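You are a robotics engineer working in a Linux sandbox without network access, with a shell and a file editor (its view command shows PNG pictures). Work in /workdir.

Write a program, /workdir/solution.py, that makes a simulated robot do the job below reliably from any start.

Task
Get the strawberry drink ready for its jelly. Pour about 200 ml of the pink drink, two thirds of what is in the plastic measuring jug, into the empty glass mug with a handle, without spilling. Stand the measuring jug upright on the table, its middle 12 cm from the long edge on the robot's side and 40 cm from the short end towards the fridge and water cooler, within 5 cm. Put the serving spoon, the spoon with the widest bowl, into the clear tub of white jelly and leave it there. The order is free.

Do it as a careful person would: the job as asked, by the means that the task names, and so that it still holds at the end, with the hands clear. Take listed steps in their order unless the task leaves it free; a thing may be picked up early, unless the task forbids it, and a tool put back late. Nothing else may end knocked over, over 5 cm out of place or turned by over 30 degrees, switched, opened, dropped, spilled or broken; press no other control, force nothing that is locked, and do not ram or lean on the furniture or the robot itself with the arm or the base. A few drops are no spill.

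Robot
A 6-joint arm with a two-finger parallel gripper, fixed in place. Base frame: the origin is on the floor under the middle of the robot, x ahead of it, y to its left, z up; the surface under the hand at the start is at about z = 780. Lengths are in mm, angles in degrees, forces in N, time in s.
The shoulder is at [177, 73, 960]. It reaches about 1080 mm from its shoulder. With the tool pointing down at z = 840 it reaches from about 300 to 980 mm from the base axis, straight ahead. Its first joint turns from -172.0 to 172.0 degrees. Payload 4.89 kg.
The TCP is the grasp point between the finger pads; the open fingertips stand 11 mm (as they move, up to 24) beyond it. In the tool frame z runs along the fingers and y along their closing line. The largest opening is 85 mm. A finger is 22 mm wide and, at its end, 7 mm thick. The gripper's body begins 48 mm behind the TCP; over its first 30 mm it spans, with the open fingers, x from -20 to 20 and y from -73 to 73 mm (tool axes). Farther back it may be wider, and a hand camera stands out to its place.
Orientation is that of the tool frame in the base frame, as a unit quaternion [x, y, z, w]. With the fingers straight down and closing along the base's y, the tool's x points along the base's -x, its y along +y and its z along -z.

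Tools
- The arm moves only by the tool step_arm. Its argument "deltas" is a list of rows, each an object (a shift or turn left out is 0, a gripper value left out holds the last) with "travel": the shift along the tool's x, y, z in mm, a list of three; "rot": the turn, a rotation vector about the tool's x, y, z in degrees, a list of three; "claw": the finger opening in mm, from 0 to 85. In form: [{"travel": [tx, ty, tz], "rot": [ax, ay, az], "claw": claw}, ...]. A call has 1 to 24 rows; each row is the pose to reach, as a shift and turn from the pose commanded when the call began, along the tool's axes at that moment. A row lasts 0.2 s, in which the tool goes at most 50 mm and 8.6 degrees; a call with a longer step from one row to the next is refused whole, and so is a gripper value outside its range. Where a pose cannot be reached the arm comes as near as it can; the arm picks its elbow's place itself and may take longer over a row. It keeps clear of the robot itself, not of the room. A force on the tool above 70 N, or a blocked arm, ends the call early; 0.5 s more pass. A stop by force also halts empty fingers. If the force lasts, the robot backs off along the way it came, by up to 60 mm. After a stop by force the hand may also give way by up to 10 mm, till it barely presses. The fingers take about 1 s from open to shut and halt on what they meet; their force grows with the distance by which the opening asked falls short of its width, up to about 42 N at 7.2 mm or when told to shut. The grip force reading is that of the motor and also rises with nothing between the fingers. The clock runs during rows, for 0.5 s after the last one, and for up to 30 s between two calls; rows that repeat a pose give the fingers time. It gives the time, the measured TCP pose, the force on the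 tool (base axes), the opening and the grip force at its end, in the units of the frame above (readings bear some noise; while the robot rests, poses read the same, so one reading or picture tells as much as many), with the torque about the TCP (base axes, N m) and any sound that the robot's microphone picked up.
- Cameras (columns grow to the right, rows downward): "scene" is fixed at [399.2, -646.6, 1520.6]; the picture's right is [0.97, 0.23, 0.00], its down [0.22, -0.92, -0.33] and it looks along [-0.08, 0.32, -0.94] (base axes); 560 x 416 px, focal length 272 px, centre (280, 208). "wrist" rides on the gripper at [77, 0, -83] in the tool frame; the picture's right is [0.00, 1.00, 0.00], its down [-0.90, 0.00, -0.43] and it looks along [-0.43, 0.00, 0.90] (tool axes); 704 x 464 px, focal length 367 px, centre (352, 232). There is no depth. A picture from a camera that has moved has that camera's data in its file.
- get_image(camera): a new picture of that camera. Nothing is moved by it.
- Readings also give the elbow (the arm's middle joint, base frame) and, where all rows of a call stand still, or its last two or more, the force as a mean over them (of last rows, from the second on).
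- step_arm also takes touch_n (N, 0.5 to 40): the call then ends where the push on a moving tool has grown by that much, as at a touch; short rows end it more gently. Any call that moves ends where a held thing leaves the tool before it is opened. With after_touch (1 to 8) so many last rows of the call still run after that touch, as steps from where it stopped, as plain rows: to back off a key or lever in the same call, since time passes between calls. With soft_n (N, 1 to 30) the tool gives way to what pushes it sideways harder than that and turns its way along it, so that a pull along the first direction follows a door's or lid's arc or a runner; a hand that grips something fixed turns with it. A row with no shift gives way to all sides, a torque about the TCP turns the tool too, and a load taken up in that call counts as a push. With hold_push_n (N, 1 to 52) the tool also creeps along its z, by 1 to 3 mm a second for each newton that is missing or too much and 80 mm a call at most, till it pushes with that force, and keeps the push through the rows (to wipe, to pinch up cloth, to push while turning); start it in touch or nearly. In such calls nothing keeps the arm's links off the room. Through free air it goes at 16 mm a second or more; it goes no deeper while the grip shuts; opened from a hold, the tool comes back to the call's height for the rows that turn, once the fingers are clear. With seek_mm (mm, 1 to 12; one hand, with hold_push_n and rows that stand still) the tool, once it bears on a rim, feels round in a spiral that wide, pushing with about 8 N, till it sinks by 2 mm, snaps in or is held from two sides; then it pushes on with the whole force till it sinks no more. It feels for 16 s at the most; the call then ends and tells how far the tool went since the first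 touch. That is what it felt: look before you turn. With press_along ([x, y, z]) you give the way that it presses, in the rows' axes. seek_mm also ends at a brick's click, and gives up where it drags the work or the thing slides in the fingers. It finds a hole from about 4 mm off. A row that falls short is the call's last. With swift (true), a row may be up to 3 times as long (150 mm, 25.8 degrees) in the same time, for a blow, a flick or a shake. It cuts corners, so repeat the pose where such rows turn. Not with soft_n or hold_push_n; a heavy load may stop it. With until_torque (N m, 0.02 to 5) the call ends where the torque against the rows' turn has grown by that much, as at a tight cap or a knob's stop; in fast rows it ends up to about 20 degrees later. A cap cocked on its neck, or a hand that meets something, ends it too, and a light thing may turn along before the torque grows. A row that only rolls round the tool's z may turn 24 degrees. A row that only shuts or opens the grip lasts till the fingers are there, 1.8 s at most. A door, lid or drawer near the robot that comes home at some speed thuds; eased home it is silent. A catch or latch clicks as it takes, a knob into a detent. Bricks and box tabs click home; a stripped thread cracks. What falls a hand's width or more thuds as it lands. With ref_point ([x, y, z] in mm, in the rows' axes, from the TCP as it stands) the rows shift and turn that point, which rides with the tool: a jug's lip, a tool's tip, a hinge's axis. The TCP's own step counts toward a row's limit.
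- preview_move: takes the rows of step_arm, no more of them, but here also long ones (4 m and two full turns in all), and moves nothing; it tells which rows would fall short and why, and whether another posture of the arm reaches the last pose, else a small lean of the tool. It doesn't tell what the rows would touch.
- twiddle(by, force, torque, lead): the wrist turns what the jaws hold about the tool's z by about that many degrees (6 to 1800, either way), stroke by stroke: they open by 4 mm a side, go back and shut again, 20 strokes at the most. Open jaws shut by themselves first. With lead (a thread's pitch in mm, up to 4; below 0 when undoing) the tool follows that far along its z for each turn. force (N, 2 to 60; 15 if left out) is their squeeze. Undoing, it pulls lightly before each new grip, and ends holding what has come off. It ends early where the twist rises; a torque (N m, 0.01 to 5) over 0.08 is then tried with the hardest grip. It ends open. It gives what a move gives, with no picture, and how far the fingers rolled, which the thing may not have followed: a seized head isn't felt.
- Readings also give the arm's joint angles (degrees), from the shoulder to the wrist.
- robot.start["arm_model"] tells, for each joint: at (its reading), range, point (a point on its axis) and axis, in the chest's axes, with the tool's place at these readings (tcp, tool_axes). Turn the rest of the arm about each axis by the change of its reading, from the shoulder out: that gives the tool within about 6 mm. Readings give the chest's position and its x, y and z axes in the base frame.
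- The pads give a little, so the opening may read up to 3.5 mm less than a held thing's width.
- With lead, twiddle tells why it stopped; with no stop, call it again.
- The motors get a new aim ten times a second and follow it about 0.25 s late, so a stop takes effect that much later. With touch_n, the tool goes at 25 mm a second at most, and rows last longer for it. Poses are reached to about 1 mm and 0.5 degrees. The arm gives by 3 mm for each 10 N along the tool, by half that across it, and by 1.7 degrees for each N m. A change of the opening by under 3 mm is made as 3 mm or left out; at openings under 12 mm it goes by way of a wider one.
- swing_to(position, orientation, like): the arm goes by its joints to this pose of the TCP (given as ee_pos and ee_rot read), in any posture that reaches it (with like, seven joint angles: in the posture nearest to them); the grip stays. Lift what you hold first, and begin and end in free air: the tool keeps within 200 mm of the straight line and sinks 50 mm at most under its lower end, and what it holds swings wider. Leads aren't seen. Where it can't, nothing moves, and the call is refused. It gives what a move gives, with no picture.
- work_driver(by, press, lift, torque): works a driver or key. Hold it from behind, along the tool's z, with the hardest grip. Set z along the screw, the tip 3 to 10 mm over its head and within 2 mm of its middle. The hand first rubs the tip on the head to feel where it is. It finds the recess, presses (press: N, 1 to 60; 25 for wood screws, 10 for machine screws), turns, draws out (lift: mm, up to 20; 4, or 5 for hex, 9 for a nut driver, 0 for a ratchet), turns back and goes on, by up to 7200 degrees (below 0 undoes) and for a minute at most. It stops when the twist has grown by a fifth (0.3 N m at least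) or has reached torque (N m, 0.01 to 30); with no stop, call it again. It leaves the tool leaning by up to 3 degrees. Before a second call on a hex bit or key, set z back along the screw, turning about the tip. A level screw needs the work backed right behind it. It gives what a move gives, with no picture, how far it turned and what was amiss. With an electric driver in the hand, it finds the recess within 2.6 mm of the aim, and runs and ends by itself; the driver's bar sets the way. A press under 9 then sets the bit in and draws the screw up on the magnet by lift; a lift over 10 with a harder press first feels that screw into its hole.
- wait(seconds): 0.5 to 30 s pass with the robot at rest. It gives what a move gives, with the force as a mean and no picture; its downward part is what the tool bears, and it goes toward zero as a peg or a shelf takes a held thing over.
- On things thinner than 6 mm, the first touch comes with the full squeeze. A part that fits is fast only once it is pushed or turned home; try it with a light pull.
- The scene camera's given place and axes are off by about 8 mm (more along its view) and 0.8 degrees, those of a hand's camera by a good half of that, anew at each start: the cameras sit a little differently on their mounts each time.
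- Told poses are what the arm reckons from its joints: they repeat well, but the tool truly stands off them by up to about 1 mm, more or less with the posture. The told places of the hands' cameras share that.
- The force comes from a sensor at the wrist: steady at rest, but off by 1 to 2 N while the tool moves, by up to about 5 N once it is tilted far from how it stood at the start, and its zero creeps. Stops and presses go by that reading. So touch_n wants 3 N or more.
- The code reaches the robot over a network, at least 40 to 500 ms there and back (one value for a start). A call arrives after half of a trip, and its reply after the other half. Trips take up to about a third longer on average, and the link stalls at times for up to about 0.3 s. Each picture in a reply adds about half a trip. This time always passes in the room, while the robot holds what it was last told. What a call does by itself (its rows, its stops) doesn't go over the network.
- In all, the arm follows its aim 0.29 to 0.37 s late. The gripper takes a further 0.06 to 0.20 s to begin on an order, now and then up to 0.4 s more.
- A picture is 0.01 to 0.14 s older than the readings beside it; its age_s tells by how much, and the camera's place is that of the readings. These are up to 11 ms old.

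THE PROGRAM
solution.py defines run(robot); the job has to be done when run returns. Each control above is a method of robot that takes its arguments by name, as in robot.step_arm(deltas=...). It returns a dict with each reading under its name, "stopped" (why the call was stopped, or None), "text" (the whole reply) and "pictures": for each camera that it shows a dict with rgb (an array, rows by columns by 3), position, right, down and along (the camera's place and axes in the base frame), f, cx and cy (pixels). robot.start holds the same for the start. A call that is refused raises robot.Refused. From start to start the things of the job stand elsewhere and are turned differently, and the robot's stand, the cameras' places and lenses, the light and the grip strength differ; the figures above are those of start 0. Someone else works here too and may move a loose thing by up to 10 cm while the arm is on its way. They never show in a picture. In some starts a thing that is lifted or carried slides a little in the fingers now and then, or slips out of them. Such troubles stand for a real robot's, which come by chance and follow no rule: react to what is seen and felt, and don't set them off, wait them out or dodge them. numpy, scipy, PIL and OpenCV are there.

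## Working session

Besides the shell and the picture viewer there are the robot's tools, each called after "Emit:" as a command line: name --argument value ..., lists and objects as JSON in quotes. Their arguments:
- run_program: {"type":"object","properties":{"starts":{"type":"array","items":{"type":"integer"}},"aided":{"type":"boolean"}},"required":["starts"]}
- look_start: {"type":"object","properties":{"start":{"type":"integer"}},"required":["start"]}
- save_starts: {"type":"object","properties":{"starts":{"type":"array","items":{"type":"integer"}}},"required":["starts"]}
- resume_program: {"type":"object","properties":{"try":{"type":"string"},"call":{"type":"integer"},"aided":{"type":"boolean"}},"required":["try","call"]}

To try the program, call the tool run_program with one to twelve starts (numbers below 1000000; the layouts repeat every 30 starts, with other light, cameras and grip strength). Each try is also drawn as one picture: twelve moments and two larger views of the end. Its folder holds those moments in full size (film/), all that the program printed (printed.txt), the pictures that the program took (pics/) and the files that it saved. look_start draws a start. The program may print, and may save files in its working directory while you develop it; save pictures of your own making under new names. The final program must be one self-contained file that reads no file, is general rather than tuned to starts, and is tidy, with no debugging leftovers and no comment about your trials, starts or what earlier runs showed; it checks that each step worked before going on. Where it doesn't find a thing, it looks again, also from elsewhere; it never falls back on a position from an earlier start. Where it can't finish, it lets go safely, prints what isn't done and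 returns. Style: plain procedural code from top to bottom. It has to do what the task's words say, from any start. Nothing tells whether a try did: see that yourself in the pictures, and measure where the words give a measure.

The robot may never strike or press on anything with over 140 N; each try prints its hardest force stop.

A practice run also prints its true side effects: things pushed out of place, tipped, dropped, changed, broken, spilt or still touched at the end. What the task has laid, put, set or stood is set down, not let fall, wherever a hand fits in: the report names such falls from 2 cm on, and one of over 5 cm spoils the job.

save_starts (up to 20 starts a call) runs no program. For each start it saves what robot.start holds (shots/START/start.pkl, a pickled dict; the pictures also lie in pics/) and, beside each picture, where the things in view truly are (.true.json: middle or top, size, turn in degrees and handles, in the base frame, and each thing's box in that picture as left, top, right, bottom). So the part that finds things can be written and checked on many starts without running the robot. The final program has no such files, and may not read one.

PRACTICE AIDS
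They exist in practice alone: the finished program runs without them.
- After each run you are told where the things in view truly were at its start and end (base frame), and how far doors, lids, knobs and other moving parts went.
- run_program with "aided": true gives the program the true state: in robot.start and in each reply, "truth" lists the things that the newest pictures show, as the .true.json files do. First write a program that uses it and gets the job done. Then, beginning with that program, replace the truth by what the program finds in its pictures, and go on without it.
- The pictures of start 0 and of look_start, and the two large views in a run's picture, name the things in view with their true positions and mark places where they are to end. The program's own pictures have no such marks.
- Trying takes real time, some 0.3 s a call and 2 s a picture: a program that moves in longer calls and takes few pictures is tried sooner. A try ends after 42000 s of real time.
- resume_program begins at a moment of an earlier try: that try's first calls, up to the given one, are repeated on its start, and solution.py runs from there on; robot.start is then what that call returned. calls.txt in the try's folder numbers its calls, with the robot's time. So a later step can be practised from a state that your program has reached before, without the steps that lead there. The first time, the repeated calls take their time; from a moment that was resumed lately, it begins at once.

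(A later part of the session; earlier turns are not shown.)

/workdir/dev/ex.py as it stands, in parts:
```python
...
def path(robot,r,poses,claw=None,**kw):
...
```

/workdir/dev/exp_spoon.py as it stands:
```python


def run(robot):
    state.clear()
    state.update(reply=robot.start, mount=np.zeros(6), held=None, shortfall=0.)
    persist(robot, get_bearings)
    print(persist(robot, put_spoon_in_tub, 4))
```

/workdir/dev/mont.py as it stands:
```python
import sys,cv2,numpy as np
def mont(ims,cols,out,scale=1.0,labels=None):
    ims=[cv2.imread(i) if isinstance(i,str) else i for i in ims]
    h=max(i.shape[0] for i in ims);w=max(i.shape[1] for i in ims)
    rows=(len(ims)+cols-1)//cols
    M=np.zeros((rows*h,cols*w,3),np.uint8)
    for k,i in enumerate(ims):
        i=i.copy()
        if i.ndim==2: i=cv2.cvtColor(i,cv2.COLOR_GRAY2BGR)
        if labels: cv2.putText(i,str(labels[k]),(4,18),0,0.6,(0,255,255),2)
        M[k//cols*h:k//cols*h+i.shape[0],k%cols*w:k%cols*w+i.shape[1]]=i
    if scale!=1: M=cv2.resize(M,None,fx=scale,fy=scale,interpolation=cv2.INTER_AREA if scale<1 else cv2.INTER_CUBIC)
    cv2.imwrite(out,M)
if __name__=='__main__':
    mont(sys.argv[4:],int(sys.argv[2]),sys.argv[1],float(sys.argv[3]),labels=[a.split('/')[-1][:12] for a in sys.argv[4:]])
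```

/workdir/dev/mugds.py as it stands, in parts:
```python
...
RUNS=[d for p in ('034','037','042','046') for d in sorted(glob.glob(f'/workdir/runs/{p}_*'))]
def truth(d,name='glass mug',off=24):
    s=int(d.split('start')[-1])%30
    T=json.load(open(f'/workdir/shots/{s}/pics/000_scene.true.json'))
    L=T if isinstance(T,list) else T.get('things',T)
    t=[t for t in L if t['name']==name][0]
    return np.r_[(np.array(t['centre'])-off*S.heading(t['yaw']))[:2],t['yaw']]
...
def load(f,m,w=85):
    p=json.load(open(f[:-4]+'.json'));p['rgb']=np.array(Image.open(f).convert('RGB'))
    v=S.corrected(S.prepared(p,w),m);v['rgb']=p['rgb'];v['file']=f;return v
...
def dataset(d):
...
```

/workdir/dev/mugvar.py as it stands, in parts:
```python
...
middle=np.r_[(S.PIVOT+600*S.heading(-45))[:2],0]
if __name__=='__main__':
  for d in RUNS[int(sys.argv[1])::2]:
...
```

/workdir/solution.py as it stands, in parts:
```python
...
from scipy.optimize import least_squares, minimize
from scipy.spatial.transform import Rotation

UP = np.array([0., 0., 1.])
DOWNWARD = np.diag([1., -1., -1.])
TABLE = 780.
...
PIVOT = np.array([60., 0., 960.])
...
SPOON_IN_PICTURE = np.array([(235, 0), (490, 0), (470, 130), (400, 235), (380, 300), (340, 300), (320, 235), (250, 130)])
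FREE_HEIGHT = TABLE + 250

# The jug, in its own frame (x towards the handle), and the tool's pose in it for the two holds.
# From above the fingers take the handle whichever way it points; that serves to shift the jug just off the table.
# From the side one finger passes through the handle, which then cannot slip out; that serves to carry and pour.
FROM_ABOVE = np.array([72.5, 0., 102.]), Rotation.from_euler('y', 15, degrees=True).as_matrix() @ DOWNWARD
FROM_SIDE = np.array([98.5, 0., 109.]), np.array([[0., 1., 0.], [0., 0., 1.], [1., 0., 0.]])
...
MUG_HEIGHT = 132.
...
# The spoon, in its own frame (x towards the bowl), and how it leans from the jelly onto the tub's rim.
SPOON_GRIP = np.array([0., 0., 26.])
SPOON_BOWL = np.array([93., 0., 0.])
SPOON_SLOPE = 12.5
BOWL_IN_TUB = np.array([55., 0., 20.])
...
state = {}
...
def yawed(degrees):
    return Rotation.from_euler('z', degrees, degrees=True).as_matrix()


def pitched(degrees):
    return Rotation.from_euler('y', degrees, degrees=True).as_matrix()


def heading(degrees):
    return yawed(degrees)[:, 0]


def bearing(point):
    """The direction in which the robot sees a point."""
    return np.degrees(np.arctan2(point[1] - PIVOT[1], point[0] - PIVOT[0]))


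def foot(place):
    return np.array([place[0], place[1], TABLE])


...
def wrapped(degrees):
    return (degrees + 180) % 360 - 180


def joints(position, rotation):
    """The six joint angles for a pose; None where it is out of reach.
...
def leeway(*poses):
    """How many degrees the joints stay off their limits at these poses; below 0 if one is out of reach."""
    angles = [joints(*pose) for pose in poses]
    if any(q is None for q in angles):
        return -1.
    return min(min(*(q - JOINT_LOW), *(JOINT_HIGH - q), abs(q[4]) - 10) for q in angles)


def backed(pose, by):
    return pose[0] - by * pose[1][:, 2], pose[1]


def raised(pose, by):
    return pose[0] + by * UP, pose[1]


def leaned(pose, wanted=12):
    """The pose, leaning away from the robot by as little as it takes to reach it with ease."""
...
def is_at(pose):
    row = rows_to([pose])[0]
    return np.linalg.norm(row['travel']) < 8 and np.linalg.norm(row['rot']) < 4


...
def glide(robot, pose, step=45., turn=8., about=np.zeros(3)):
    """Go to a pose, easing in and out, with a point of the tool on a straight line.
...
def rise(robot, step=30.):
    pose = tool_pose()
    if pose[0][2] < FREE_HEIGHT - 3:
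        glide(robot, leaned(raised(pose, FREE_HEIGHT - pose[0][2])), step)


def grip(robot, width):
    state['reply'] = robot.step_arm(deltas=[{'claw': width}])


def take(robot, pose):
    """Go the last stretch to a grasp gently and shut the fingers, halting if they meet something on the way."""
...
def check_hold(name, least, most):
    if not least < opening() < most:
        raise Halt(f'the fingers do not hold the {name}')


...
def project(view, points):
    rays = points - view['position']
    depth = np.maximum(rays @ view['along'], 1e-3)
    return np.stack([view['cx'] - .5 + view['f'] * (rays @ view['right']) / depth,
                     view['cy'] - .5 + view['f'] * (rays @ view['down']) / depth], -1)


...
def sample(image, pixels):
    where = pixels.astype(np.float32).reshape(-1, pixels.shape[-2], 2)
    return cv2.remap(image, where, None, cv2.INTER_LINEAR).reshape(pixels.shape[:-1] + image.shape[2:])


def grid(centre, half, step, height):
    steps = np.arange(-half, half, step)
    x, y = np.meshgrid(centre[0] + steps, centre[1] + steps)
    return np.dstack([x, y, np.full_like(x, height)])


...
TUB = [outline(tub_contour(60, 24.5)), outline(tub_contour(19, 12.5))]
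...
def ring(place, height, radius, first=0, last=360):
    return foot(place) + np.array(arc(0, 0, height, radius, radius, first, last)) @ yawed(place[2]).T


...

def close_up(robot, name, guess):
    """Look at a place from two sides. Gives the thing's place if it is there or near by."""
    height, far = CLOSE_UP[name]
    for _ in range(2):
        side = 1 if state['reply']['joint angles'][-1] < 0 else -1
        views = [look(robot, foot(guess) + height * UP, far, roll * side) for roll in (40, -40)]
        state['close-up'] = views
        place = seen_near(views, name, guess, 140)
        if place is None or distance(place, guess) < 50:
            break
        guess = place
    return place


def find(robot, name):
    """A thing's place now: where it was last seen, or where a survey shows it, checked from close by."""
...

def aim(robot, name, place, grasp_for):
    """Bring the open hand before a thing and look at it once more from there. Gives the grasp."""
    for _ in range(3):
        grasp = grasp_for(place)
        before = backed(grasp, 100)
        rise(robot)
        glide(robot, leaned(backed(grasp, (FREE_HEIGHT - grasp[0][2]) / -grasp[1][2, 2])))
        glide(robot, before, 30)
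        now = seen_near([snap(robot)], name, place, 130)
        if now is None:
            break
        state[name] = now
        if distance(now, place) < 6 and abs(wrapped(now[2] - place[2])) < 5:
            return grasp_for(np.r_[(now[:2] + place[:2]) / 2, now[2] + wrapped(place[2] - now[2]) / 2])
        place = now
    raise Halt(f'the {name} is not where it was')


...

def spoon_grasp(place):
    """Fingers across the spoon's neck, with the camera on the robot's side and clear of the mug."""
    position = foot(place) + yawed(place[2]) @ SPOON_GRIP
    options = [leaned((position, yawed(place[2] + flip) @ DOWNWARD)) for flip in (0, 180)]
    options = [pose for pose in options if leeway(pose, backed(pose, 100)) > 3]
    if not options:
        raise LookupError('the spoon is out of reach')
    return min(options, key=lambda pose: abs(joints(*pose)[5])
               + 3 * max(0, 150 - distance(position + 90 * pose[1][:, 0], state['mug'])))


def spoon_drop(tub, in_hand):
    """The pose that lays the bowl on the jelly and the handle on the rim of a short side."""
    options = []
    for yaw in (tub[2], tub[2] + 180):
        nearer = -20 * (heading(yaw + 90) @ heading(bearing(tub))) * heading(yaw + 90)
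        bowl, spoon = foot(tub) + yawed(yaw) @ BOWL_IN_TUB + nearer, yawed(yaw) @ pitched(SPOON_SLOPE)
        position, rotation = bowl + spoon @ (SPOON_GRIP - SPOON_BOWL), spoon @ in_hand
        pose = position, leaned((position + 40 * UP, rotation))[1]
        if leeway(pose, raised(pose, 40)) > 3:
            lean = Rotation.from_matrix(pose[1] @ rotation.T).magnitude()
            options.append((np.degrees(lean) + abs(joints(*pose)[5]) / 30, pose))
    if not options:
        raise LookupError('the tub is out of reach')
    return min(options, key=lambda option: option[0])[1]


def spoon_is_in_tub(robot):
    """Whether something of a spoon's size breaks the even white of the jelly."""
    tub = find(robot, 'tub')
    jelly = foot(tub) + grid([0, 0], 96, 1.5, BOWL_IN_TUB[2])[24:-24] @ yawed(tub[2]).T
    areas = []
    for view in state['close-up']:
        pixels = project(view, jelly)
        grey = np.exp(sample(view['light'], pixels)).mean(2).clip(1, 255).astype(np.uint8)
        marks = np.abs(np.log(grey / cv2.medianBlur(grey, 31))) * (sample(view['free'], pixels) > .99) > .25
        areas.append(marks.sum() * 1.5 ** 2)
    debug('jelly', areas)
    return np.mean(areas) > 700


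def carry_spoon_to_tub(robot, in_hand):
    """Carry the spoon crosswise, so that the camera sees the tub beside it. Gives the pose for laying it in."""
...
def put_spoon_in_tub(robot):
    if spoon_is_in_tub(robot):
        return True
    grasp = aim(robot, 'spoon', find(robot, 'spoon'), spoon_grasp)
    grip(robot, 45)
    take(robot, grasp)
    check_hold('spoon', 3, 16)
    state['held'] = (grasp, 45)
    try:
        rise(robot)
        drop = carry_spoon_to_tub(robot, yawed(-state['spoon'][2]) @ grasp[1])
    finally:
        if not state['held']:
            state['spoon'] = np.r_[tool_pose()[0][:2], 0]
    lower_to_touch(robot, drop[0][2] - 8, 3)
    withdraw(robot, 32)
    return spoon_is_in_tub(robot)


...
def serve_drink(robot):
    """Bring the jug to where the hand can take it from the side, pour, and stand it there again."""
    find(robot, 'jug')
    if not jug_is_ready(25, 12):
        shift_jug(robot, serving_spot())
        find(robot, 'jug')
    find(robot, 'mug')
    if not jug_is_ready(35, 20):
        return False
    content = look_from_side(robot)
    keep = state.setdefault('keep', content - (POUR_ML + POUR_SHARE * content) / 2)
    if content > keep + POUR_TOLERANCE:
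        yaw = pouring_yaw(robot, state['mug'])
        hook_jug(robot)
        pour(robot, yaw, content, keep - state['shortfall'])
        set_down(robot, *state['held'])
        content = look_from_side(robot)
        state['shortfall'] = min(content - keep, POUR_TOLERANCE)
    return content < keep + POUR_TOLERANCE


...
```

```bash
cd /workdir; cp dev/solution_v5.py solution.py; python3 - <<'E'
import sys,pickle,glob;sys.path.insert(0,'/workdir/dev')
import numpy as np
seen={}
for d in sorted(glob.glob('runs/025_*')):
    log,T=pickle.load(open(d+'/data.pkl','rb'))
    for n,t in T.items(): seen.setdefault(n,(d[-2:],t))
for n,(s,t) in seen.items(): print(s,n,t.get('centre',t.get('top')),t.get('size'),t.get('foot_top_z'),t.get('yaw'))
import json
for s in range(20):
    T={}
    for f in glob.glob(f'shots/{s}/pics/*.true.json'):
        J=json.load(open(f));L=J if isinstance(J,list) else J.get('things',J)
        for t in L: T[t['name']]=t
    c=lambda n:np.array(T[n].get('centre',T[n].get('top')))[:2]
    if 'table front strip' not in T: print(s,'-');continue
    b=c('table front strip')+[54,-326];sp=c('serving spoon')
    y=np.radians(T['serving spoon']['yaw']);R=np.array([[np.cos(y),-np.sin(y)],[np.sin(y),np.cos(y)]])
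    print(s,'flowers in spoon frame',((b-sp)@R).round(),'mug',((c('glass mug')-sp)@R).round(),'tub',((c('clear plastic tub')-sp)@R).round(),'tub-fl',np.linalg.norm(b-c('clear plastic tub')).round(),'mug-fl',np.linalg.norm(b-c('glass mug')).round())
E
```

```text
30 measuring jug [700.0, -307.0, 852.0] [173.0, 120.0, 145.0] [780.0, 925.0] -163.0
30 glass mug [525.0, -467.0, 846.0] [137.0, 88.0, 132.0] [780.0, 912.0] 59.0
30 table front strip [442.0, -513.0, 780.0] [1120.0, 240.0] None -135.0
30 serving spoon [170.0, -806.0, 791.0] [268.0, 57.0, 21.0] [780.0, 802.0] 74.0
30 clear plastic tub [666.0, -644.0, 812.0] [251.0, 178.0, 64.0] [780.0, 844.0] 43.0
30 artificial flower bunch [496.0, -839.0, 877.0] [133.0, 173.0, 150.0] [802.0, 952.0] -135.0
30 spoon [318.0, -983.0, 789.0] [189.0, 39.0, 18.0] [780.0, 798.0] -49.0
30 woven flower basket [511.0, -843.0, 826.0] [111.0, 111.0, 93.0] [780.0, 873.0] -135.0
30 teaspoon [177.0, -1082.0, 787.0] [140.0, 29.0, 14.0] [780.0, 794.0] -40.0
30 coconut jelly [666.0, -645.0, 790.0] None None None
30 milk powder sachet [997.0, -261.0, 786.0] [88.0, 13.0, 104.0] [780.0, 793.0] -127.0
32 orange drink sachet [1068.0, -92.0, 784.0] [60.0, 8.0, 72.0] [780.0, 788.0] -141.0
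32 melon drink sachet [1130.0, -171.0, 784.0] [60.0, 8.0, 72.0] [780.0, 788.0] -124.0
32 sugar bowl lid [1107.0, -307.0, 856.0] [78.0, 78.0, 36.0] [838.0, 874.0] -115.0
33 sugar bowl [1036.0, -307.0, 812.0] [89.0, 89.0, 65.0] [780.0, 845.0] -115.0
35 dial [36.0, -1082.0, 828.0] None None None
35 milk powder sachet tear strip [972.0, -225.0, 784.0] [88.0, 11.0, 1.0] [780.0, 787.0] -127.0
37 kitchen timer [71.0, -1117.0, 797.0] [62.0, 62.0, 34.0] [780.0, 814.0] -135.0
38 golden syrup bottle flip lid [1068.0, -714.0, 951.0] None None None
0 flowers in spoon frame [  58. -322.] mug [ 424. -248.] tub [ 292. -432.] tub-fl 259.0 mug-fl 373.0
1 flowers in spoon frame [-262. -104.] mug [ 182. -299.] tub [-110. -304.] tub-fl 251.0 mug-fl 485.0
2 flowers in spoon frame [ -99. -138.] mug [187. 167.] tub [ 154. -228.] tub-fl 269.0 mug-fl 418.0
3 flowers in spoon frame [-103.  288.] mug [-283.   64.] tub [-361.  310.] tub-fl 259.0 mug-fl 287.0
4 flowers in spoon frame [ 19. 312.] mug [-282.   89.] tub [-324.  421.] tub-fl 360.0 mug-fl 374.0
5 flowers in spoon frame [379. -23.] mug [422. 348.] tub [596.  89.] tub-fl 244.0 mug-fl 373.0
6 flowers in spoon frame [-348.  194.] mug [-543. -134.] tub [-539.  110.] tub-fl 209.0 mug-fl 382.0
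7 flowers in spoon frame [392. -12.] mug [341. 311.] tub [651. 166.] tub-fl 314.0 mug-fl 328.0
8 flowers in spoon frame [-108.  379.] mug [-438.  203.] tub [-381.  591.] tub-fl 346.0 mug-fl 374.0
9 flowers in spoon frame [ 178. -270.] mug [ 401. -137.] tub [ 406. -385.] tub-fl 256.0 mug-fl 260.0
10 flowers in spoon frame [-394.  -61.] mug [-231. -403.] tub [-581. -341.] tub-fl 337.0 mug-fl 379.0
11 flowers in spoon frame [-192.  301.] mug [-347.   37.] tub [-497.  347.] tub-fl 308.0 mug-fl 306.0
12 flowers in spoon frame [131. 347.] mug [-84. 194.] tub [-144.  453.] tub-fl 295.0 mug-fl 264.0
13 flowers in spoon frame [-197. -163.] mug [ 103. -285.] tub [-120. -362.] tub-fl 213.0 mug-fl 324.0
14 flowers in spoon frame [-202.  116.] mug [-109. -157.] tub [-368. -219.] tub-fl 374.0 mug-fl 289.0
15 flowers in spoon frame [ 63. 299.] mug [-203.  291.] tub [-132.  533.] tub-fl 304.0 mug-fl 266.0
16 flowers in spoon frame [167. 290.] mug [-150.  259.] tub [ 26. 505.] tub-fl 257.0 mug-fl 319.0
17 flowers in spoon frame [ 236. -309.] mug [374.  24.] tub [ 600. -297.] tub-fl 364.0 mug-fl 361.0
18 flowers in spoon frame [174. 258.] mug [-125.  319.] tub [ 95. 491.] tub-fl 246.0 mug-fl 305.0
19 -
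```

```bash
cd /workdir; cat > dev/hull.py <<'E'
import sys,time;sys.path.insert(0,'/workdir/dev')
from mugds import *
from solution import grid,project,sample,TABLE,PIVOT,heading
def colourful(views):
    points=np.vstack([grid(PIVOT+600*heading(-45),600,10,TABLE+h) for h in range(50,171,30)])
    votes,seen=0,0
    for view in views:
        hue=view['light'][...,:2]-view['light'][...,2:]
        vivid=np.linalg.norm(hue-np.median(hue,(0,1)),axis=2)>.7
        vivid=cv2.morphologyEx(vivid.astype(np.float32),cv2.MORPH_CLOSE,np.ones((15,15)))
        pixels=project(view,points);free=sample(view['free'],pixels)
        votes,seen=votes+free*sample(vivid,pixels),seen+free
    return points[(votes>.7*seen)&(votes>1.5)]
if __name__=='__main__':
  ims=[]
  for d in ['/workdir/runs/051_start62','/workdir/runs/046_start13','/workdir/runs/037_start15','/workdir/runs/046_start14','/workdir/runs/042_start5','/workdir/runs/042_start9','/workdir/runs/051_start76','/workdir/runs/042_start3']:
    sv,cu,t=dataset(d);t0=time.time();P=colourful(sv);t0=time.time()-t0
    s=int(d.split('start')[-1])%30
    J=json.load(open(f'/workdir/shots/{s}/pics/000_scene.true.json'));L=J if isinstance(J,list) else J.get('things',J)
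    b=np.array([t for t in L if 'strip' in t['name']][0]['top'])[:2]+[54,-326]
    im=np.full((480,480,3),255,np.uint8);px=lambda p:(int((p[0]+100)*.4),int((200-p[1])*.4*.9-0)) if 0 else (int((p[0]+50)*.4),int((50-p[1])*.4))
    for p in P[np.argsort(P[:,2])]: cv2.circle(im,px(p),2,{830:(200,200,200),860:(255,150,0),890:(0,180,0),920:(0,150,255),950:(0,0,255)}[int(p[2])],-1)
    R=S.yawed(-135)[:2,:2];cv2.polylines(im,[np.array([px(b+R@np.array(c)*1.) for c in [(66,86),(-66,86),(-66,-86),(66,-86)]])],True,(0,0,0))
    cv2.putText(im,d[-11:],(5,20),0,.6,(0,0,0),2);ims.append(im);print(d[-11:],len(P),round(t0,2))
  cv2.imwrite('/workdir/view/a.png',np.vstack([np.hstack(ims[:4]),np.hstack(ims[4:8])]))
E
python3 dev/hull.py
```

```text
051_start62 601 0.09
046_start13 524 0.1
037_start15 619 0.09
046_start14 622 0.09
/042_start5 736 0.09
/042_start9 757 0.09
051_start76 783 0.09
/042_start3 728 0.09
```

View /workdir/view/a.png

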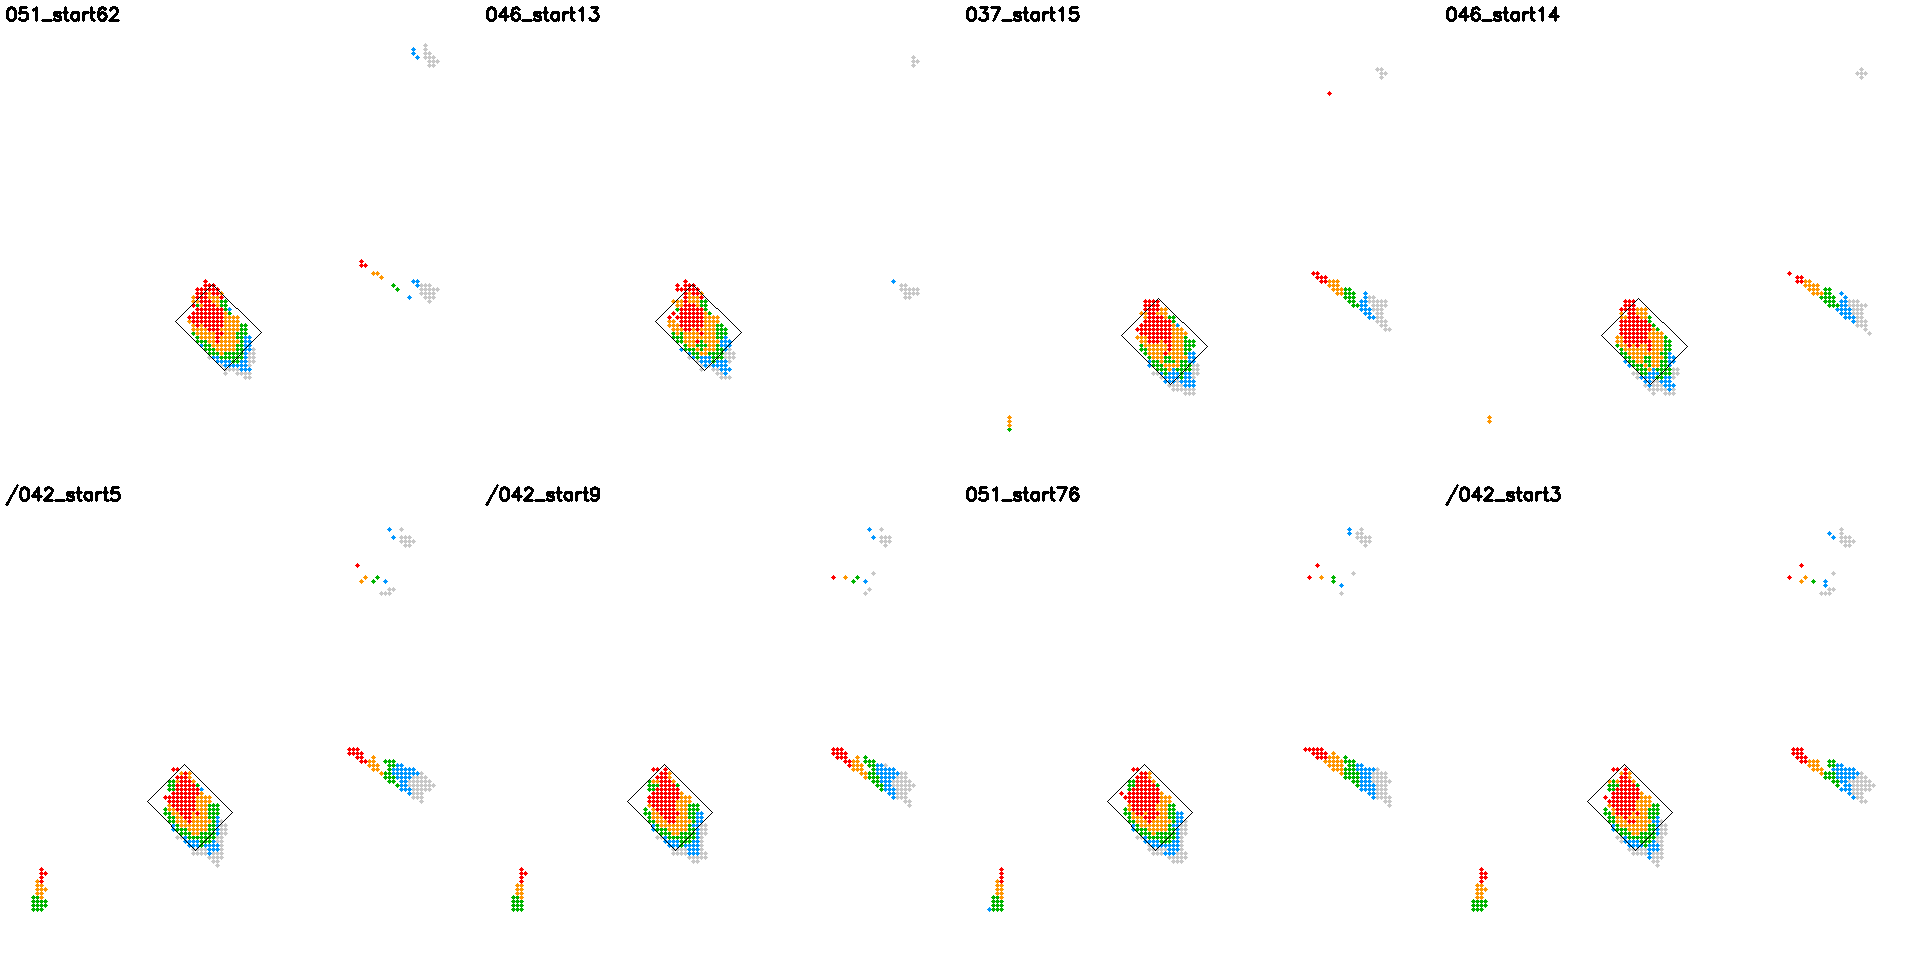

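```bash
cd /workdir; python3 - <<'E'
s=open('solution.py').read()
def rep(a,b):
    global s
    assert s.count(a)==1,a
    s=s.replace(a,b)
rep("from scipy.spatial.transform import Rotation","from scipy.spatial import KDTree\nfrom scipy.spatial.transform import Rotation")
rep("FREE_HEIGHT = TABLE + 250\n","""FREE_HEIGHT = TABLE + 250
FINGERTIP = np.array([11., 12., 24.])
# Balls (x, y, z, radius) that cover the half open hand and its camera.
HAND_BALLS = np.array([(0, side * y, z, radius) for y, z, radius in ((22, 0, 12), (32, -30, 15), (48, -70, 22), (0, -130, 45))
                       for side in (1, -1)] + [(77, 0, -95, 35)])
""")
rep("""SPOON_GRIP = np.array([0., 0., 26.])
""","""SPOON_NECK = 16.
SPOON_BALLS = np.array([(-125, 0, 5, 10), (-85, 0, 8, 10), (-45, 0, 11, 10), (93, 0, 10, 30)])
""")
rep('''def close_up(robot''','''def flowers(views):
    """Points that fill the room taken by tall, colourful things."""
    plane = np.array([grid(PIVOT + 600 * heading(-45), 600, 10, TABLE + height) for height in (110, 140)])
    votes, seen = 0, 0
    for view in views:
        hue = view['light'][..., :2] - view['light'][..., 2:]
        vivid = np.float32(np.linalg.norm(hue - np.median(hue, (0, 1)), axis=2) > .7)
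        vivid = cv2.morphologyEx(vivid, cv2.MORPH_CLOSE, np.ones((15, 15)))
        pixels = project(view, plane)
        free = sample(view['free'], pixels)
        votes, seen = votes + free * sample(vivid, pixels), seen + free
    spots = plane[0][(votes > np.maximum(.7 * seen, 1.5)).any(0)]
    return np.vstack([spots + height * UP for height in range(-90, 61, 15)])


def obstacles():
    """The flowers, the tub's rim and the mug, whichever way its handle points."""
    mug, tub = state['mug'], state['tub']
    return KDTree(np.vstack([state['flowers'], foot(tub) + TUB[0][0] @ yawed(tub[2]).T,
                             ring(mug, MUG_HEIGHT, 45), ring(mug, 110, 90), ring(mug, 60, 90)]))


def crowding(around, balls, pose, way):
    """How far balls at a pose come within 20 mm of the things around, summed along a way out."""
    centres = pose[0] + balls[:, :3] @ pose[1].T + np.arange(0, 170, 40)[:, None, None] * way
    return np.maximum(balls[:, 3] + 20 - around.query(centres)[0], 0).sum()


def close_up(robot''')
rep('''def aim(robot, name, place, grasp_for):
    """Bring the open hand before a thing and look at it once more from there. Gives the grasp."""
    for _ in range(3):
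        grasp = grasp_for(place)
        before = backed(grasp, 100)
        rise(robot)
        glide(robot, leaned(backed(grasp, (FREE_HEIGHT - grasp[0][2]) / -grasp[1][2, 2])))
        glide(robot, before, 30)
        now =''','''def high_over(grasp):
    return leaned(backed(grasp, (FREE_HEIGHT - grasp[0][2]) / -grasp[1][2, 2]))


def come_before(robot, grasp):
    if not is_at(backed(grasp, 100)):
        rise(robot)
        glide(robot, high_over(grasp))
        glide(robot, backed(grasp, 100), 30)
    return grasp


def aim(robot, name, place, grasp_for):
    """Bring the open hand before a thing and look at it once more from there. Gives the grasp."""
    for _ in range(3):
        come_before(robot, grasp_for(place))
        now =''')
rep("""            return grasp_for(np.r_[(now[:2] + place[:2]) / 2, now[2] + wrapped(place[2] - now[2]) / 2])
""","""            between = np.r_[(now[:2] + place[:2]) / 2, now[2] + wrapped(place[2] - now[2]) / 2]
            return come_before(robot, grasp_for(between))
""")
a=s.index("def spoon_grasp(place):");b=s.index("def spoon_is_in_tub")
s=s[:a]+'''def spoon_grasp(place):
    """Fingers across the spoon's neck; moved along it and leaning where tall things stand close by."""
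    around, spoon, options = obstacles(), (foot(place), yawed(place[2])), []
    stances = [(0, 0, 0), (0, 20, 0), (0, 35, 15), (180, 0, 0), (180, 20, 0), (180, 35, 15), (180, 35, 30)]
    for (flip, shift, lean), roll in itertools.product(stances, (0, 15, -15)):
        neck = foot(place) + shift * heading(place[2] + flip) + SPOON_NECK * UP
        rotation = Rotation.from_euler('ZXY', [place[2] + flip, roll, lean], degrees=True).as_matrix() @ DOWNWARD
        rotation = leaned((neck + 10 * UP, rotation))[1]
        pose = backed((neck, rotation), (2 + np.abs(rotation[2]) @ FINGERTIP - SPOON_NECK) / -rotation[2, 2])
        if leeway(pose, backed(pose, 100)) > 3:
            way = -rotation[:, 2]
            tight = crowding(around, HAND_BALLS, pose, way) + crowding(around, SPOON_BALLS, spoon, way) / 3
            options.append((20 * tight + 3 * (shift + lean + abs(roll)) + abs(joints(*pose)[5]) / 3, pose))
    if not options:
        raise LookupError('the spoon is out of reach')
    return min(options, key=lambda option: option[0])[1]


def spoon_drop(tub, in_hand):
    """The pose that lays the bowl on the jelly and the handle on the rim of a short side."""
    around, options = obstacles(), []
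    for yaw in (tub[2], tub[2] + 180):
        nearer = -20 * (heading(yaw + 90) @ heading(bearing(tub))) * heading(yaw + 90)
        bowl, spoon = foot(tub) + yawed(yaw) @ BOWL_IN_TUB + nearer, yawed(yaw) @ pitched(SPOON_SLOPE)
        position, rotation = bowl + spoon @ (in_hand[0] - SPOON_BOWL), spoon @ in_hand[1]
        pose = position, leaned((position + 40 * UP, rotation))[1]
        if leeway(pose, raised(pose, 40)) > 3:
            lean = np.degrees(Rotation.from_matrix(pose[1] @ rotation.T).magnitude())
            options.append((crowding(around, HAND_BALLS, pose, UP) / 10 + lean + abs(joints(*pose)[5]) / 30, pose))
    if not options:
        raise LookupError('the tub is out of reach')
    return min(options, key=lambda option: option[0])[1]


'''+s[b:]
rep('''    grasp = aim(robot, 'spoon', find(robot, 'spoon'), spoon_grasp)
    grip(robot, 45)
    take(robot, grasp)
    check_hold('spoon', 3, 16)
    state['held'] = (grasp, 45)
    try:
        rise(robot)
        drop = carry_spoon_to_tub(robot, yawed(-state['spoon'][2]) @ grasp[1])
''','''    find(robot, 'spoon')
    grip(robot, 45)
    grasp = aim(robot, 'spoon', state['spoon'], spoon_grasp)
    take(robot, grasp)
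    check_hold('spoon', 5, 14)
    state['held'] = (grasp, 45)
    back = yawed(-state['spoon'][2])
    try:
        glide(robot, high_over(grasp), 30)
        drop = carry_spoon_to_tub(robot, (back @ (grasp[0] - foot(state['spoon'])), back @ grasp[1]))
''')
rep("""    find(robot, 'mug')
    return True
""","""    state['flowers'] = flowers(state['survey'])
    find(robot, 'mug')
    return True
""")
open('solution.py','w').write(s)
E
cp solution.py dev/solution_v6.py
cat > dev/t_grasp.py <<'E'
import sys,time;sys.path.insert(0,'/workdir/dev')
from mugds import *
from scipy.spatial.transform import Rotation
def tell(place):
    t0=time.time();g=S.spoon_grasp(place);b=S.yawed(-place[2]);ih=(b@(g[0]-S.foot(place)),b@g[1])
    d=S.spoon_drop(S.state['tub'],ih);ar=S.obstacles()
    return f"{ih[0].round()} z{ih[1][:,2].round(2)} cam{ih[1][0,0]:+.0f} tight {S.crowding(ar,S.HAND_BALLS,g,-g[1][:,2]):.0f} drop {S.crowding(ar,S.HAND_BALLS,d,S.UP):.0f} {time.time()-t0:.1f}s"
for d in RUNS:
    sv,cu,t=dataset(d)
    S.state.update(flowers=S.flowers(sv),mug=t,tub=truth(d,'clear plastic tub',0))
    print(d[-11:],tell(truth(d,'serving spoon',0)))
    if d.endswith('037_start2'):
        for p in ([438,-677,54],[455,-660,54],[470,-630,54],[420,-700,54],[438,-677,234],[400,-510,54]): print('   ',p,tell(np.array(p,float)))
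E
python3 dev/t_grasp.py
```

```text
/034_start0 [ 0.  0. 26.] z[ 0.  0. -1.] cam+1 tight 0 drop 0 0.0s
/034_start2 [ 0.  0. 26.] z[ 0.  0. -1.] cam+1 tight 0 drop 0 0.0s
/034_start8 [ 0.  0. 26.] z[ 0.  0. -1.] cam-1 tight 0 drop 0 0.0s
/037_start1 [ 0.  0. 26.] z[ 0.  0. -1.] cam+1 tight 0 drop 0 0.0s
037_start10 [ 0.  0. 26.] z[ 0.  0. -1.] cam-1 tight 0 drop 0 0.0s
037_start15 [ 0.  0. 26.] z[ 0.  0. -1.] cam-1 tight 0 drop 0 0.0s
/037_start2 [ 0.  0. 26.] z[ 0.  0. -1.] cam+1 tight 0 drop 0 0.0s
    [438, -677, 54] [39.  4. 30.] z[-0.26 -0.25 -0.93] cam+1 tight 8 drop 10 0.0s
    [455, -660, 54] [39.  4. 30.] z[-0.26 -0.25 -0.93] cam+1 tight 0 drop 10 0.0s
    [470, -630, 54] [ 0.  3. 28.] z[ 0.   -0.26 -0.97] cam+1 tight 2 drop 0 0.0s
    [420, -700, 54] [-44.   4.  30.] z[ 0.5  -0.22 -0.84] cam-1 tight 29 drop 19 0.0s
    [438, -677, 234] [-39.  -4.  30.] z[ 0.26  0.25 -0.93] cam-1 tight 8 drop 0 0.0s
    [400, -510, 54] [-20.  -3.  28.] z[-0.    0.26 -0.97] cam-1 tight 0 drop 0 0.0s
042_start11 [ 0.  0. 26.] z[ 0.  0. -1.] cam-1 tight 0 drop 0 0.0s
042_start12 [ 0.  0. 26.] z[ 0.  0. -1.] cam-1 tight 0 drop 0 0.0s
/042_start3 [ 0.  0. 26.] z[ 0.  0. -1.] cam-1 tight 0 drop 0 0.0s
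/042_start4 [ 0.  0. 26.] z[ 0.  0. -1.] cam-1 tight 0 drop 0 0.0s
/042_start5 [ 0.  0. 26.] z[ 0.  0. -1.] cam+1 tight 0 drop 0 0.0s
/042_start6 [ 0.  0. 26.] z[ 0.  0. -1.] cam-1 tight 0 drop 0 0.0s
/042_start7 [ 0.  0. 26.] z[ 0.  0. -1.] cam+1 tight 0 drop 0 0.0s
/042_start9 [ 0.  0. 26.] z[ 0.  0. -1.] cam+1 tight 0 drop 0 0.0s
046_start13 [ 0.  0. 26.] z[ 0.  0. -1.] cam+1 tight 0 drop 0 0.0s
046_start14 [ 0.  0. 26.] z[ 0.  0. -1.] cam+1 tight 0 drop 0 0.0s
046_start16 [ 0.  0. 26.] z[ 0.  0. -1.] cam-1 tight 0 drop 0 0.0s
046_start17 [ 0.  0. 26.] z[ 0.  0. -1.] cam+1 tight 0 drop 0 0.0s
046_start18 [ 0.  0. 26.] z[ 0.  0. -1.] cam-1 tight 0 drop 0 0.0s
046_start19 [ 0.  0. 26.] z[ 0.  0. -1.] cam-1 tight 0 drop 0 0.0s
```

```bash
cd /workdir; cat dev/solution_v6.py dev/exp_spoon.py > solution.py
```

```text
(no output)
```

Emit:
resume_program --try "051_start62" --call 37 --aided true

```text
start 62: the program ran to its end; ended at 272 s after 70 calls; force stops 0; side effects: none; picture: runs/053_start62/film.png
truly, at the start (base frame, mm): measuring jug middle [719.0, -114.0, 852.0], turned 51.0 degrees; glass mug middle [410.0, -359.0, 846.0], turned 44.0 degrees; serving spoon middle [440.0, -608.0, 791.0], turned 55.0 degrees; clear plastic tub middle [715.0, -612.0, 812.0], turned 38.0 degrees
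truly, at the end (base frame, mm): measuring jug middle [719.0, -114.0, 852.0], turned 51.0 degrees; glass mug middle [410.0, -359.0, 846.0], turned 44.0 degrees; serving spoon middle [679.0, -622.0, 831.0], turned 39.0 degrees; clear plastic tub middle [715.0, -612.0, 812.0], turned 38.0 degrees; artificial flower bunch middle [496.0, -768.0, 877.0], turned -135.0 degrees; coconut jelly middle [716.0, -612.0, 790.0]; woven flower basket middle [511.0, -772.0, 826.0], turned -135.0 degrees
put_spoon_in_tub: stopped in row 5: the held thing left the tool; the commanded pose is now the measured one
True
```

```bash
cd /workdir; cp dev/solution_v6.py solution.py; cat runs/053_start62/debug.txt; python3 dev/mont.py view/a.png 3 0.7 $(ls runs/053_start62/pics/*wrist.png | tail -9)
```

```text
goal [ 693.3 -184.8 -135.1] mount [4.0, -0.7, -4.3, 0.4, 0.1, 0.6]
survey mug 0.46 [ 395. -377.    1.]
mug/2 t=143 0.50@394,-375,1 0.09
survey tub 0.81 [ 716. -613.   39.]
tub/2 t=153 0.86@714,-611,38 0.50
jelly [np.float64(0.0), np.float64(0.0)]
survey spoon 0.60 [ 437. -674.   53.]
spoon/2 t=168 0.60@437,-677,54 0.33
spoon/1 t=179 0.64@438,-677,54 0.28
take 9.5 [-0.6 -0.4 -0.4] [-1.2, -1.1, -0.5]
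TROUBLE 191.1 stopped in row 5: the held thing left the tool; the commanded pose is now the measured one
tub/2 t=206 0.86@714,-611,38 0.50
jelly [np.float64(0.0), np.float64(0.0)]
spoon/2 t=214 0.65@426,-655,54 0.32
spoon/2 t=221 0.61@426,-656,54 0.27
spoon/1 t=232 0.65@427,-655,54 0.28
take 9.5 [-0.1 -0.1 -0.1] [-1.2, -0.6, 1.1]
tub/1 t=246 0.76@715,-612,38 0.49
tub/2 t=271 0.82@714,-611,38 0.48
jelly [np.float64(3062.25), np.float64(2522.25)]
```

View /workdir/view/a.png

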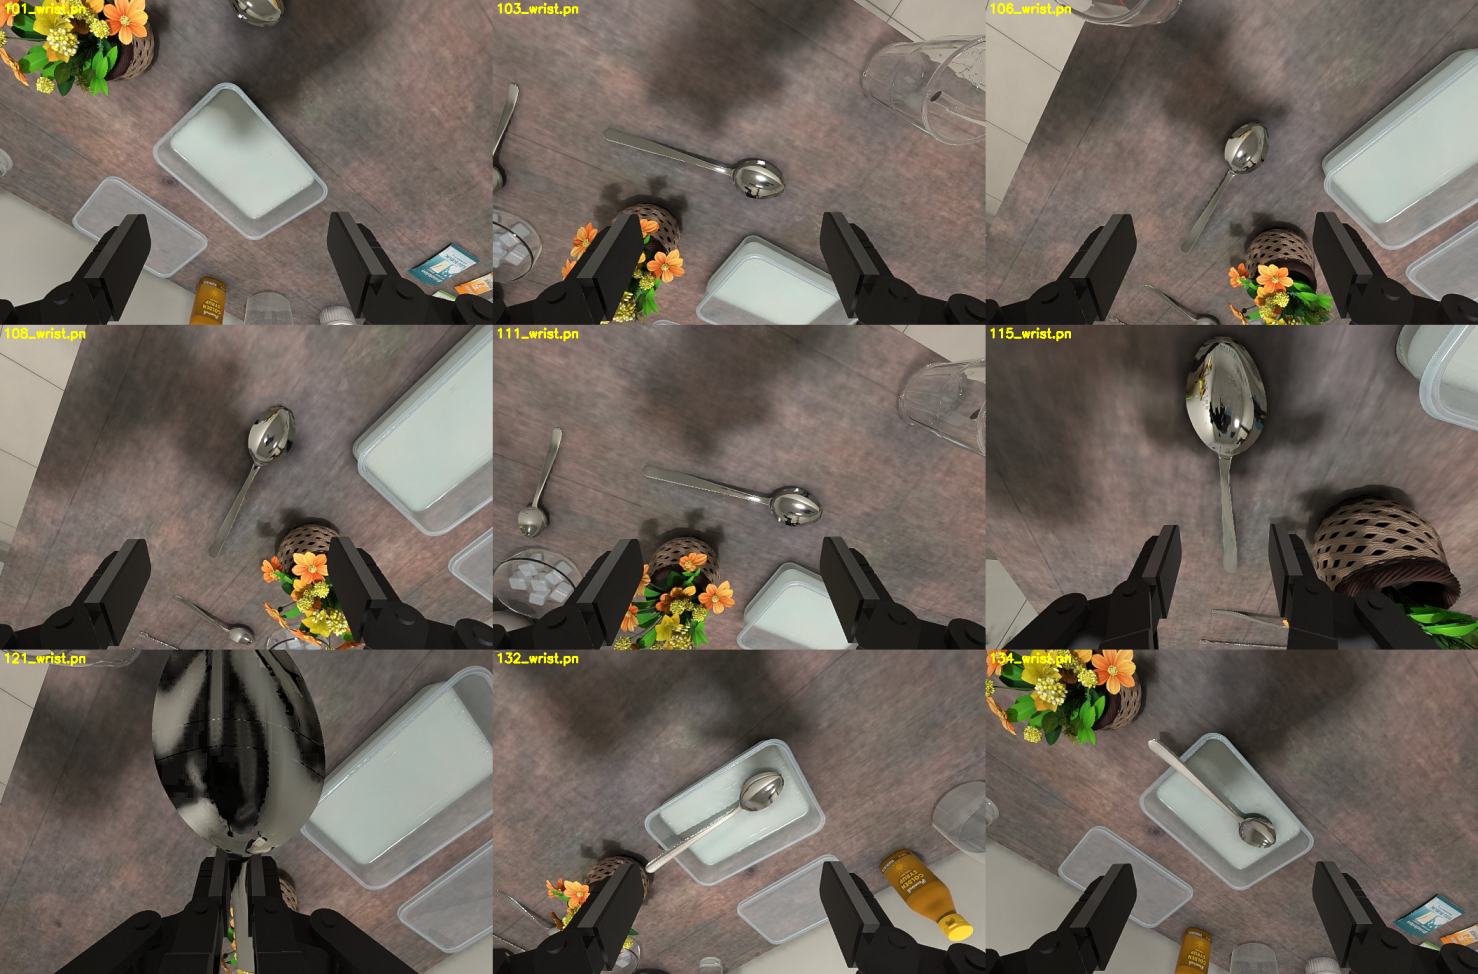

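```bash
cd /workdir; python3 - <<'E'
s=open('solution.py').read()
def rep(a,b):
    global s
    assert s.count(a)==1,a
    s=s.replace(a,b)
rep('''        bowl, spoon = foot(tub) + yawed(yaw) @ BOWL_IN_TUB + nearer, yawed(yaw) @ pitched(SPOON_SLOPE)
        position, rotation = bowl + spoon @ (in_hand[0] - SPOON_BOWL), spoon @ in_hand[1]
''','''        bowl, slope = foot(tub) + yawed(yaw) @ BOWL_IN_TUB + nearer, yawed(yaw) @ pitched(SPOON_SLOPE)
        spoon = bowl - slope @ SPOON_BOWL, slope
        position, rotation = spoon[0] + slope @ in_hand[0], slope @ in_hand[1]
''')
rep('''            options.append((crowding(around, HAND_BALLS, pose, UP) / 10 + lean + abs(joints(*pose)[5]) / 30, pose))
''','''            tight = crowding(around, HAND_BALLS, pose, UP) + crowding(around, SPOON_BALLS, spoon, UP)
            options.append((tight / 4 + lean + abs(joints(*pose)[5]) / 30, pose))
''')
open('solution.py','w').write(s)
open('dev/solution_v6.py','w').write(s)
rep("stances = [(0, 0, 0), (0, 20, 0), (0, 35, 15), (180, 0, 0), (180, 20, 0), (180, 35, 15), (180, 35, 30)]","stances = [(180, 35, 30)]")
rep("(0, 15, -15)","(15, -15)")
open('solution.py','w').write(s+open('dev/exp_spoon.py').read())
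E
```

```text
(no output)
```

Emit:
run_program --starts '[14,9]' --aided true

```text
start 14: the program ran to its end; ended at 185 s after 74 calls; force stops 0; side effects: none; picture: runs/054_start14/film.png
truly, at the start (base frame, mm): measuring jug middle [689.0, -117.0, 852.0], turned 19.0 degrees; glass mug middle [457.0, -514.0, 846.0], turned -62.0 degrees; table front strip top [407.0, -477.0, 780.0], turned -135.0 degrees; serving spoon middle [305.0, -630.0, 791.0], turned 162.0 degrees; clear plastic tub middle [723.0, -536.0, 812.0], turned 43.0 degrees
truly, at the end (base frame, mm): measuring jug middle [689.0, -117.0, 852.0], turned 19.0 degrees; glass mug middle [457.0, -514.0, 846.0], turned -62.0 degrees; table front strip top [407.0, -477.0, 780.0], turned -135.0 degrees; serving spoon middle [654.0, -575.0, 835.0], turned 40.0 degrees; clear plastic tub middle [723.0, -536.0, 812.0], turned 43.0 degrees; coconut jelly middle [724.0, -537.0, 790.0]
truly, parts that move: golden syrup bottle flip lid turns from 0 (shut) to 150 (open) degrees: -0 at the start, -0 to -0 on the way, -0 at the end
put_spoon_in_tub: the fingers do not hold the spoon
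True

start 9: the program ran to its end; ended at 72 s after 30 calls; force stops 0; side effects: none; picture: runs/054_start9/film.png
truly, at the start (base frame, mm): measuring jug middle [629.0, -171.0, 852.0], turned -13.0 degrees; glass mug middle [412.0, -508.0, 846.0], turned -126.0 degrees; table front strip top [371.0, -442.0, 780.0], turned -135.0 degrees; serving spoon middle [103.0, -798.0, 791.0], turned 62.0 degrees; clear plastic tub middle [634.0, -620.0, 812.0], turned 96.0 degrees
truly, at the end (base frame, mm): measuring jug middle [629.0, -171.0, 852.0], turned -13.0 degrees; glass mug middle [412.0, -508.0, 846.0], turned -126.0 degrees; table front strip top [371.0, -442.0, 780.0], turned -135.0 degrees; serving spoon middle [103.0, -798.0, 791.0], turned 62.0 degrees; clear plastic tub middle [634.0, -620.0, 812.0], turned 96.0 degrees
truly, parts that move: dial turns from 0 (shut) to 355 (open) degrees: 0 at the start, 0 to 0 on the way, 0 at the end
put_spoon_in_tub: the spoon is out of reach
False
```

```bash
cd /workdir; cp dev/solution_v6.py solution.py; grep -hE "spoon|take|TROUB|tub/1|jelly" runs/054_*/debug.txt; python3 dev/mont.py view/a.png 4 0.65 $(ls runs/054_start14/pics/*wrist.png | tail -4) $(ls runs/054_start9/pics/*wrist.png | tail -4)
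```

```text
jelly [np.float64(0.0), np.float64(0.0)]
survey spoon 0.64 [ 305. -632.  163.]
spoon/2 t=66 0.71@306,-632,163 0.20
spoon/1 t=79 0.59@303,-631,163 0.51
take 2.8 [ 0.5 -1.4  4.1] [2.1, -1.1, 7.7]
TROUBLE 87.2 the fingers do not hold the spoon
jelly [np.float64(0.0), np.float64(0.0)]
spoon/2 t=113 0.62@312,-623,142 0.18
spoon/1 t=124 0.49@282,-601,144 0.48
spoon/1 t=132 0.54@270,-598,147 0.43
spoon/1 t=140 0.60@272,-600,148 0.38
take 9.9 [1.4 0.1 0.1] [1.2, 0.1, 0.2]
tub/1 t=158 0.79@724,-538,43 0.46
jelly [np.float64(2151.0), np.float64(2587.5)]
jelly [np.float64(0.0), np.float64(0.0)]
survey spoon 0.58 [ 103. -797.   61.]
spoon/2 t=64 0.73@103,-797,62
TROUBLE 67.1 the spoon is out of reach
```

View /workdir/view/a.png

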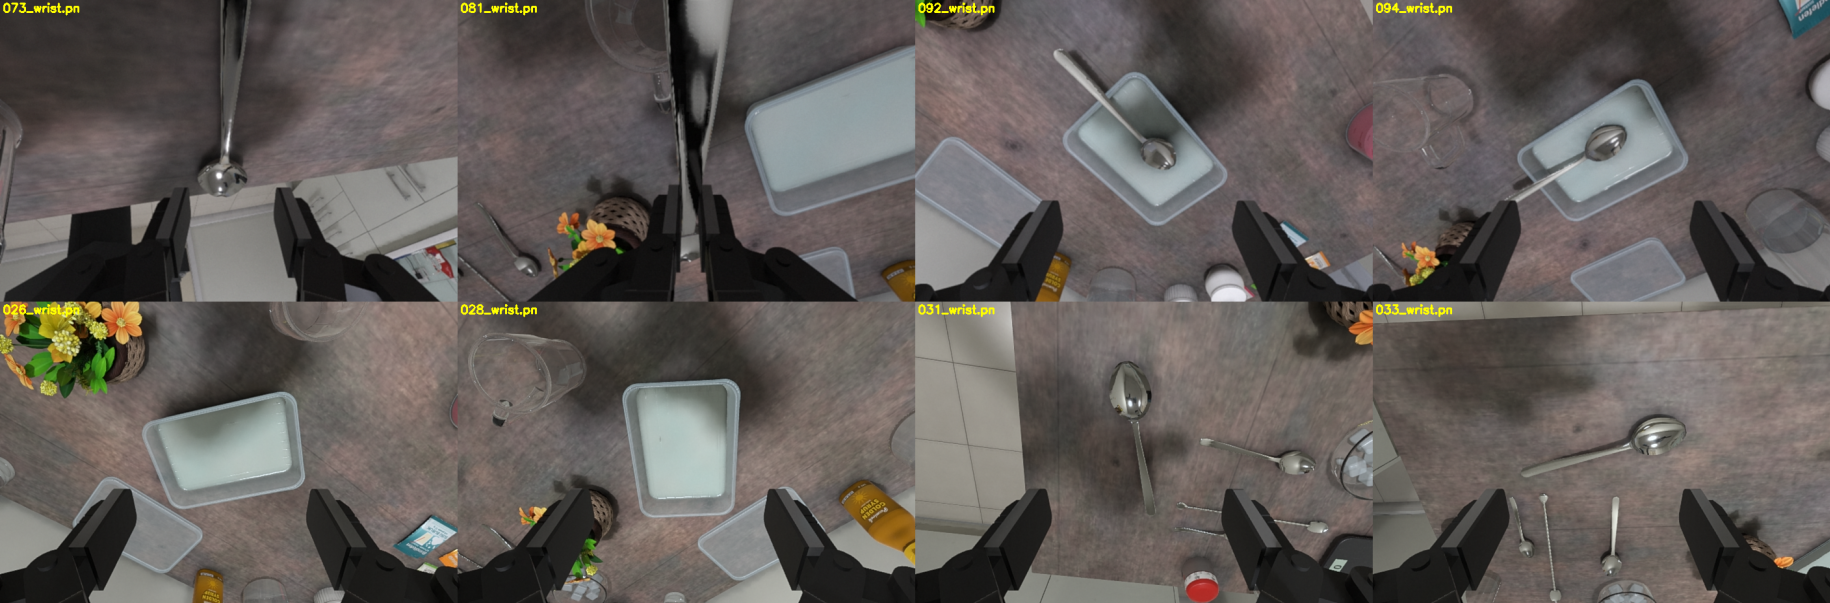

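```bash
cd /workdir; python3 - <<'E'
s=open('solution.py').read()
def rep(a,b):
    global s
    assert s.count(a)==1,a
    s=s.replace(a,b)
rep("""    stances = [(0, 0, 0), (0, 20, 0), (0, 35, 15), (180, 0, 0), (180, 20, 0), (180, 35, 15), (180, 35, 30)]
    for (flip, shift, lean), roll in itertools.product(stances, (0, 15, -15)):
""","""    for flip, (shift, lean), roll in itertools.product((0, 180), ((0, 0), (20, 0), (35, 15)), (0, 10, -10)):
""")
open('solution.py','w').write(s)
open('dev/solution_v6.py','w').write(s)
E
python3 dev/t_grasp.py | grep '^ '
```

```text
    [438, -677, 54] [39.  2. 30.] z[-0.26 -0.17 -0.95] cam+1 tight 16 drop 6 0.0s
    [455, -660, 54] [39.  2. 30.] z[-0.26 -0.17 -0.95] cam+1 tight 0 drop 6 0.0s
    [470, -630, 54] [20.  2. 28.] z[-0.   -0.17 -0.98] cam+1 tight 0 drop 0 0.0s
    [420, -700, 54] [-39.   2.  30.] z[ 0.26 -0.17 -0.95] cam-1 tight 97 drop 0 0.0s
    [438, -677, 234] [-39.  -2.  30.] z[ 0.26  0.17 -0.95] cam-1 tight 16 drop 0 0.0s
    [400, -510, 54] [-20.  -2.  28.] z[-0.    0.17 -0.98] cam-1 tight 0 drop 0 0.0s
```

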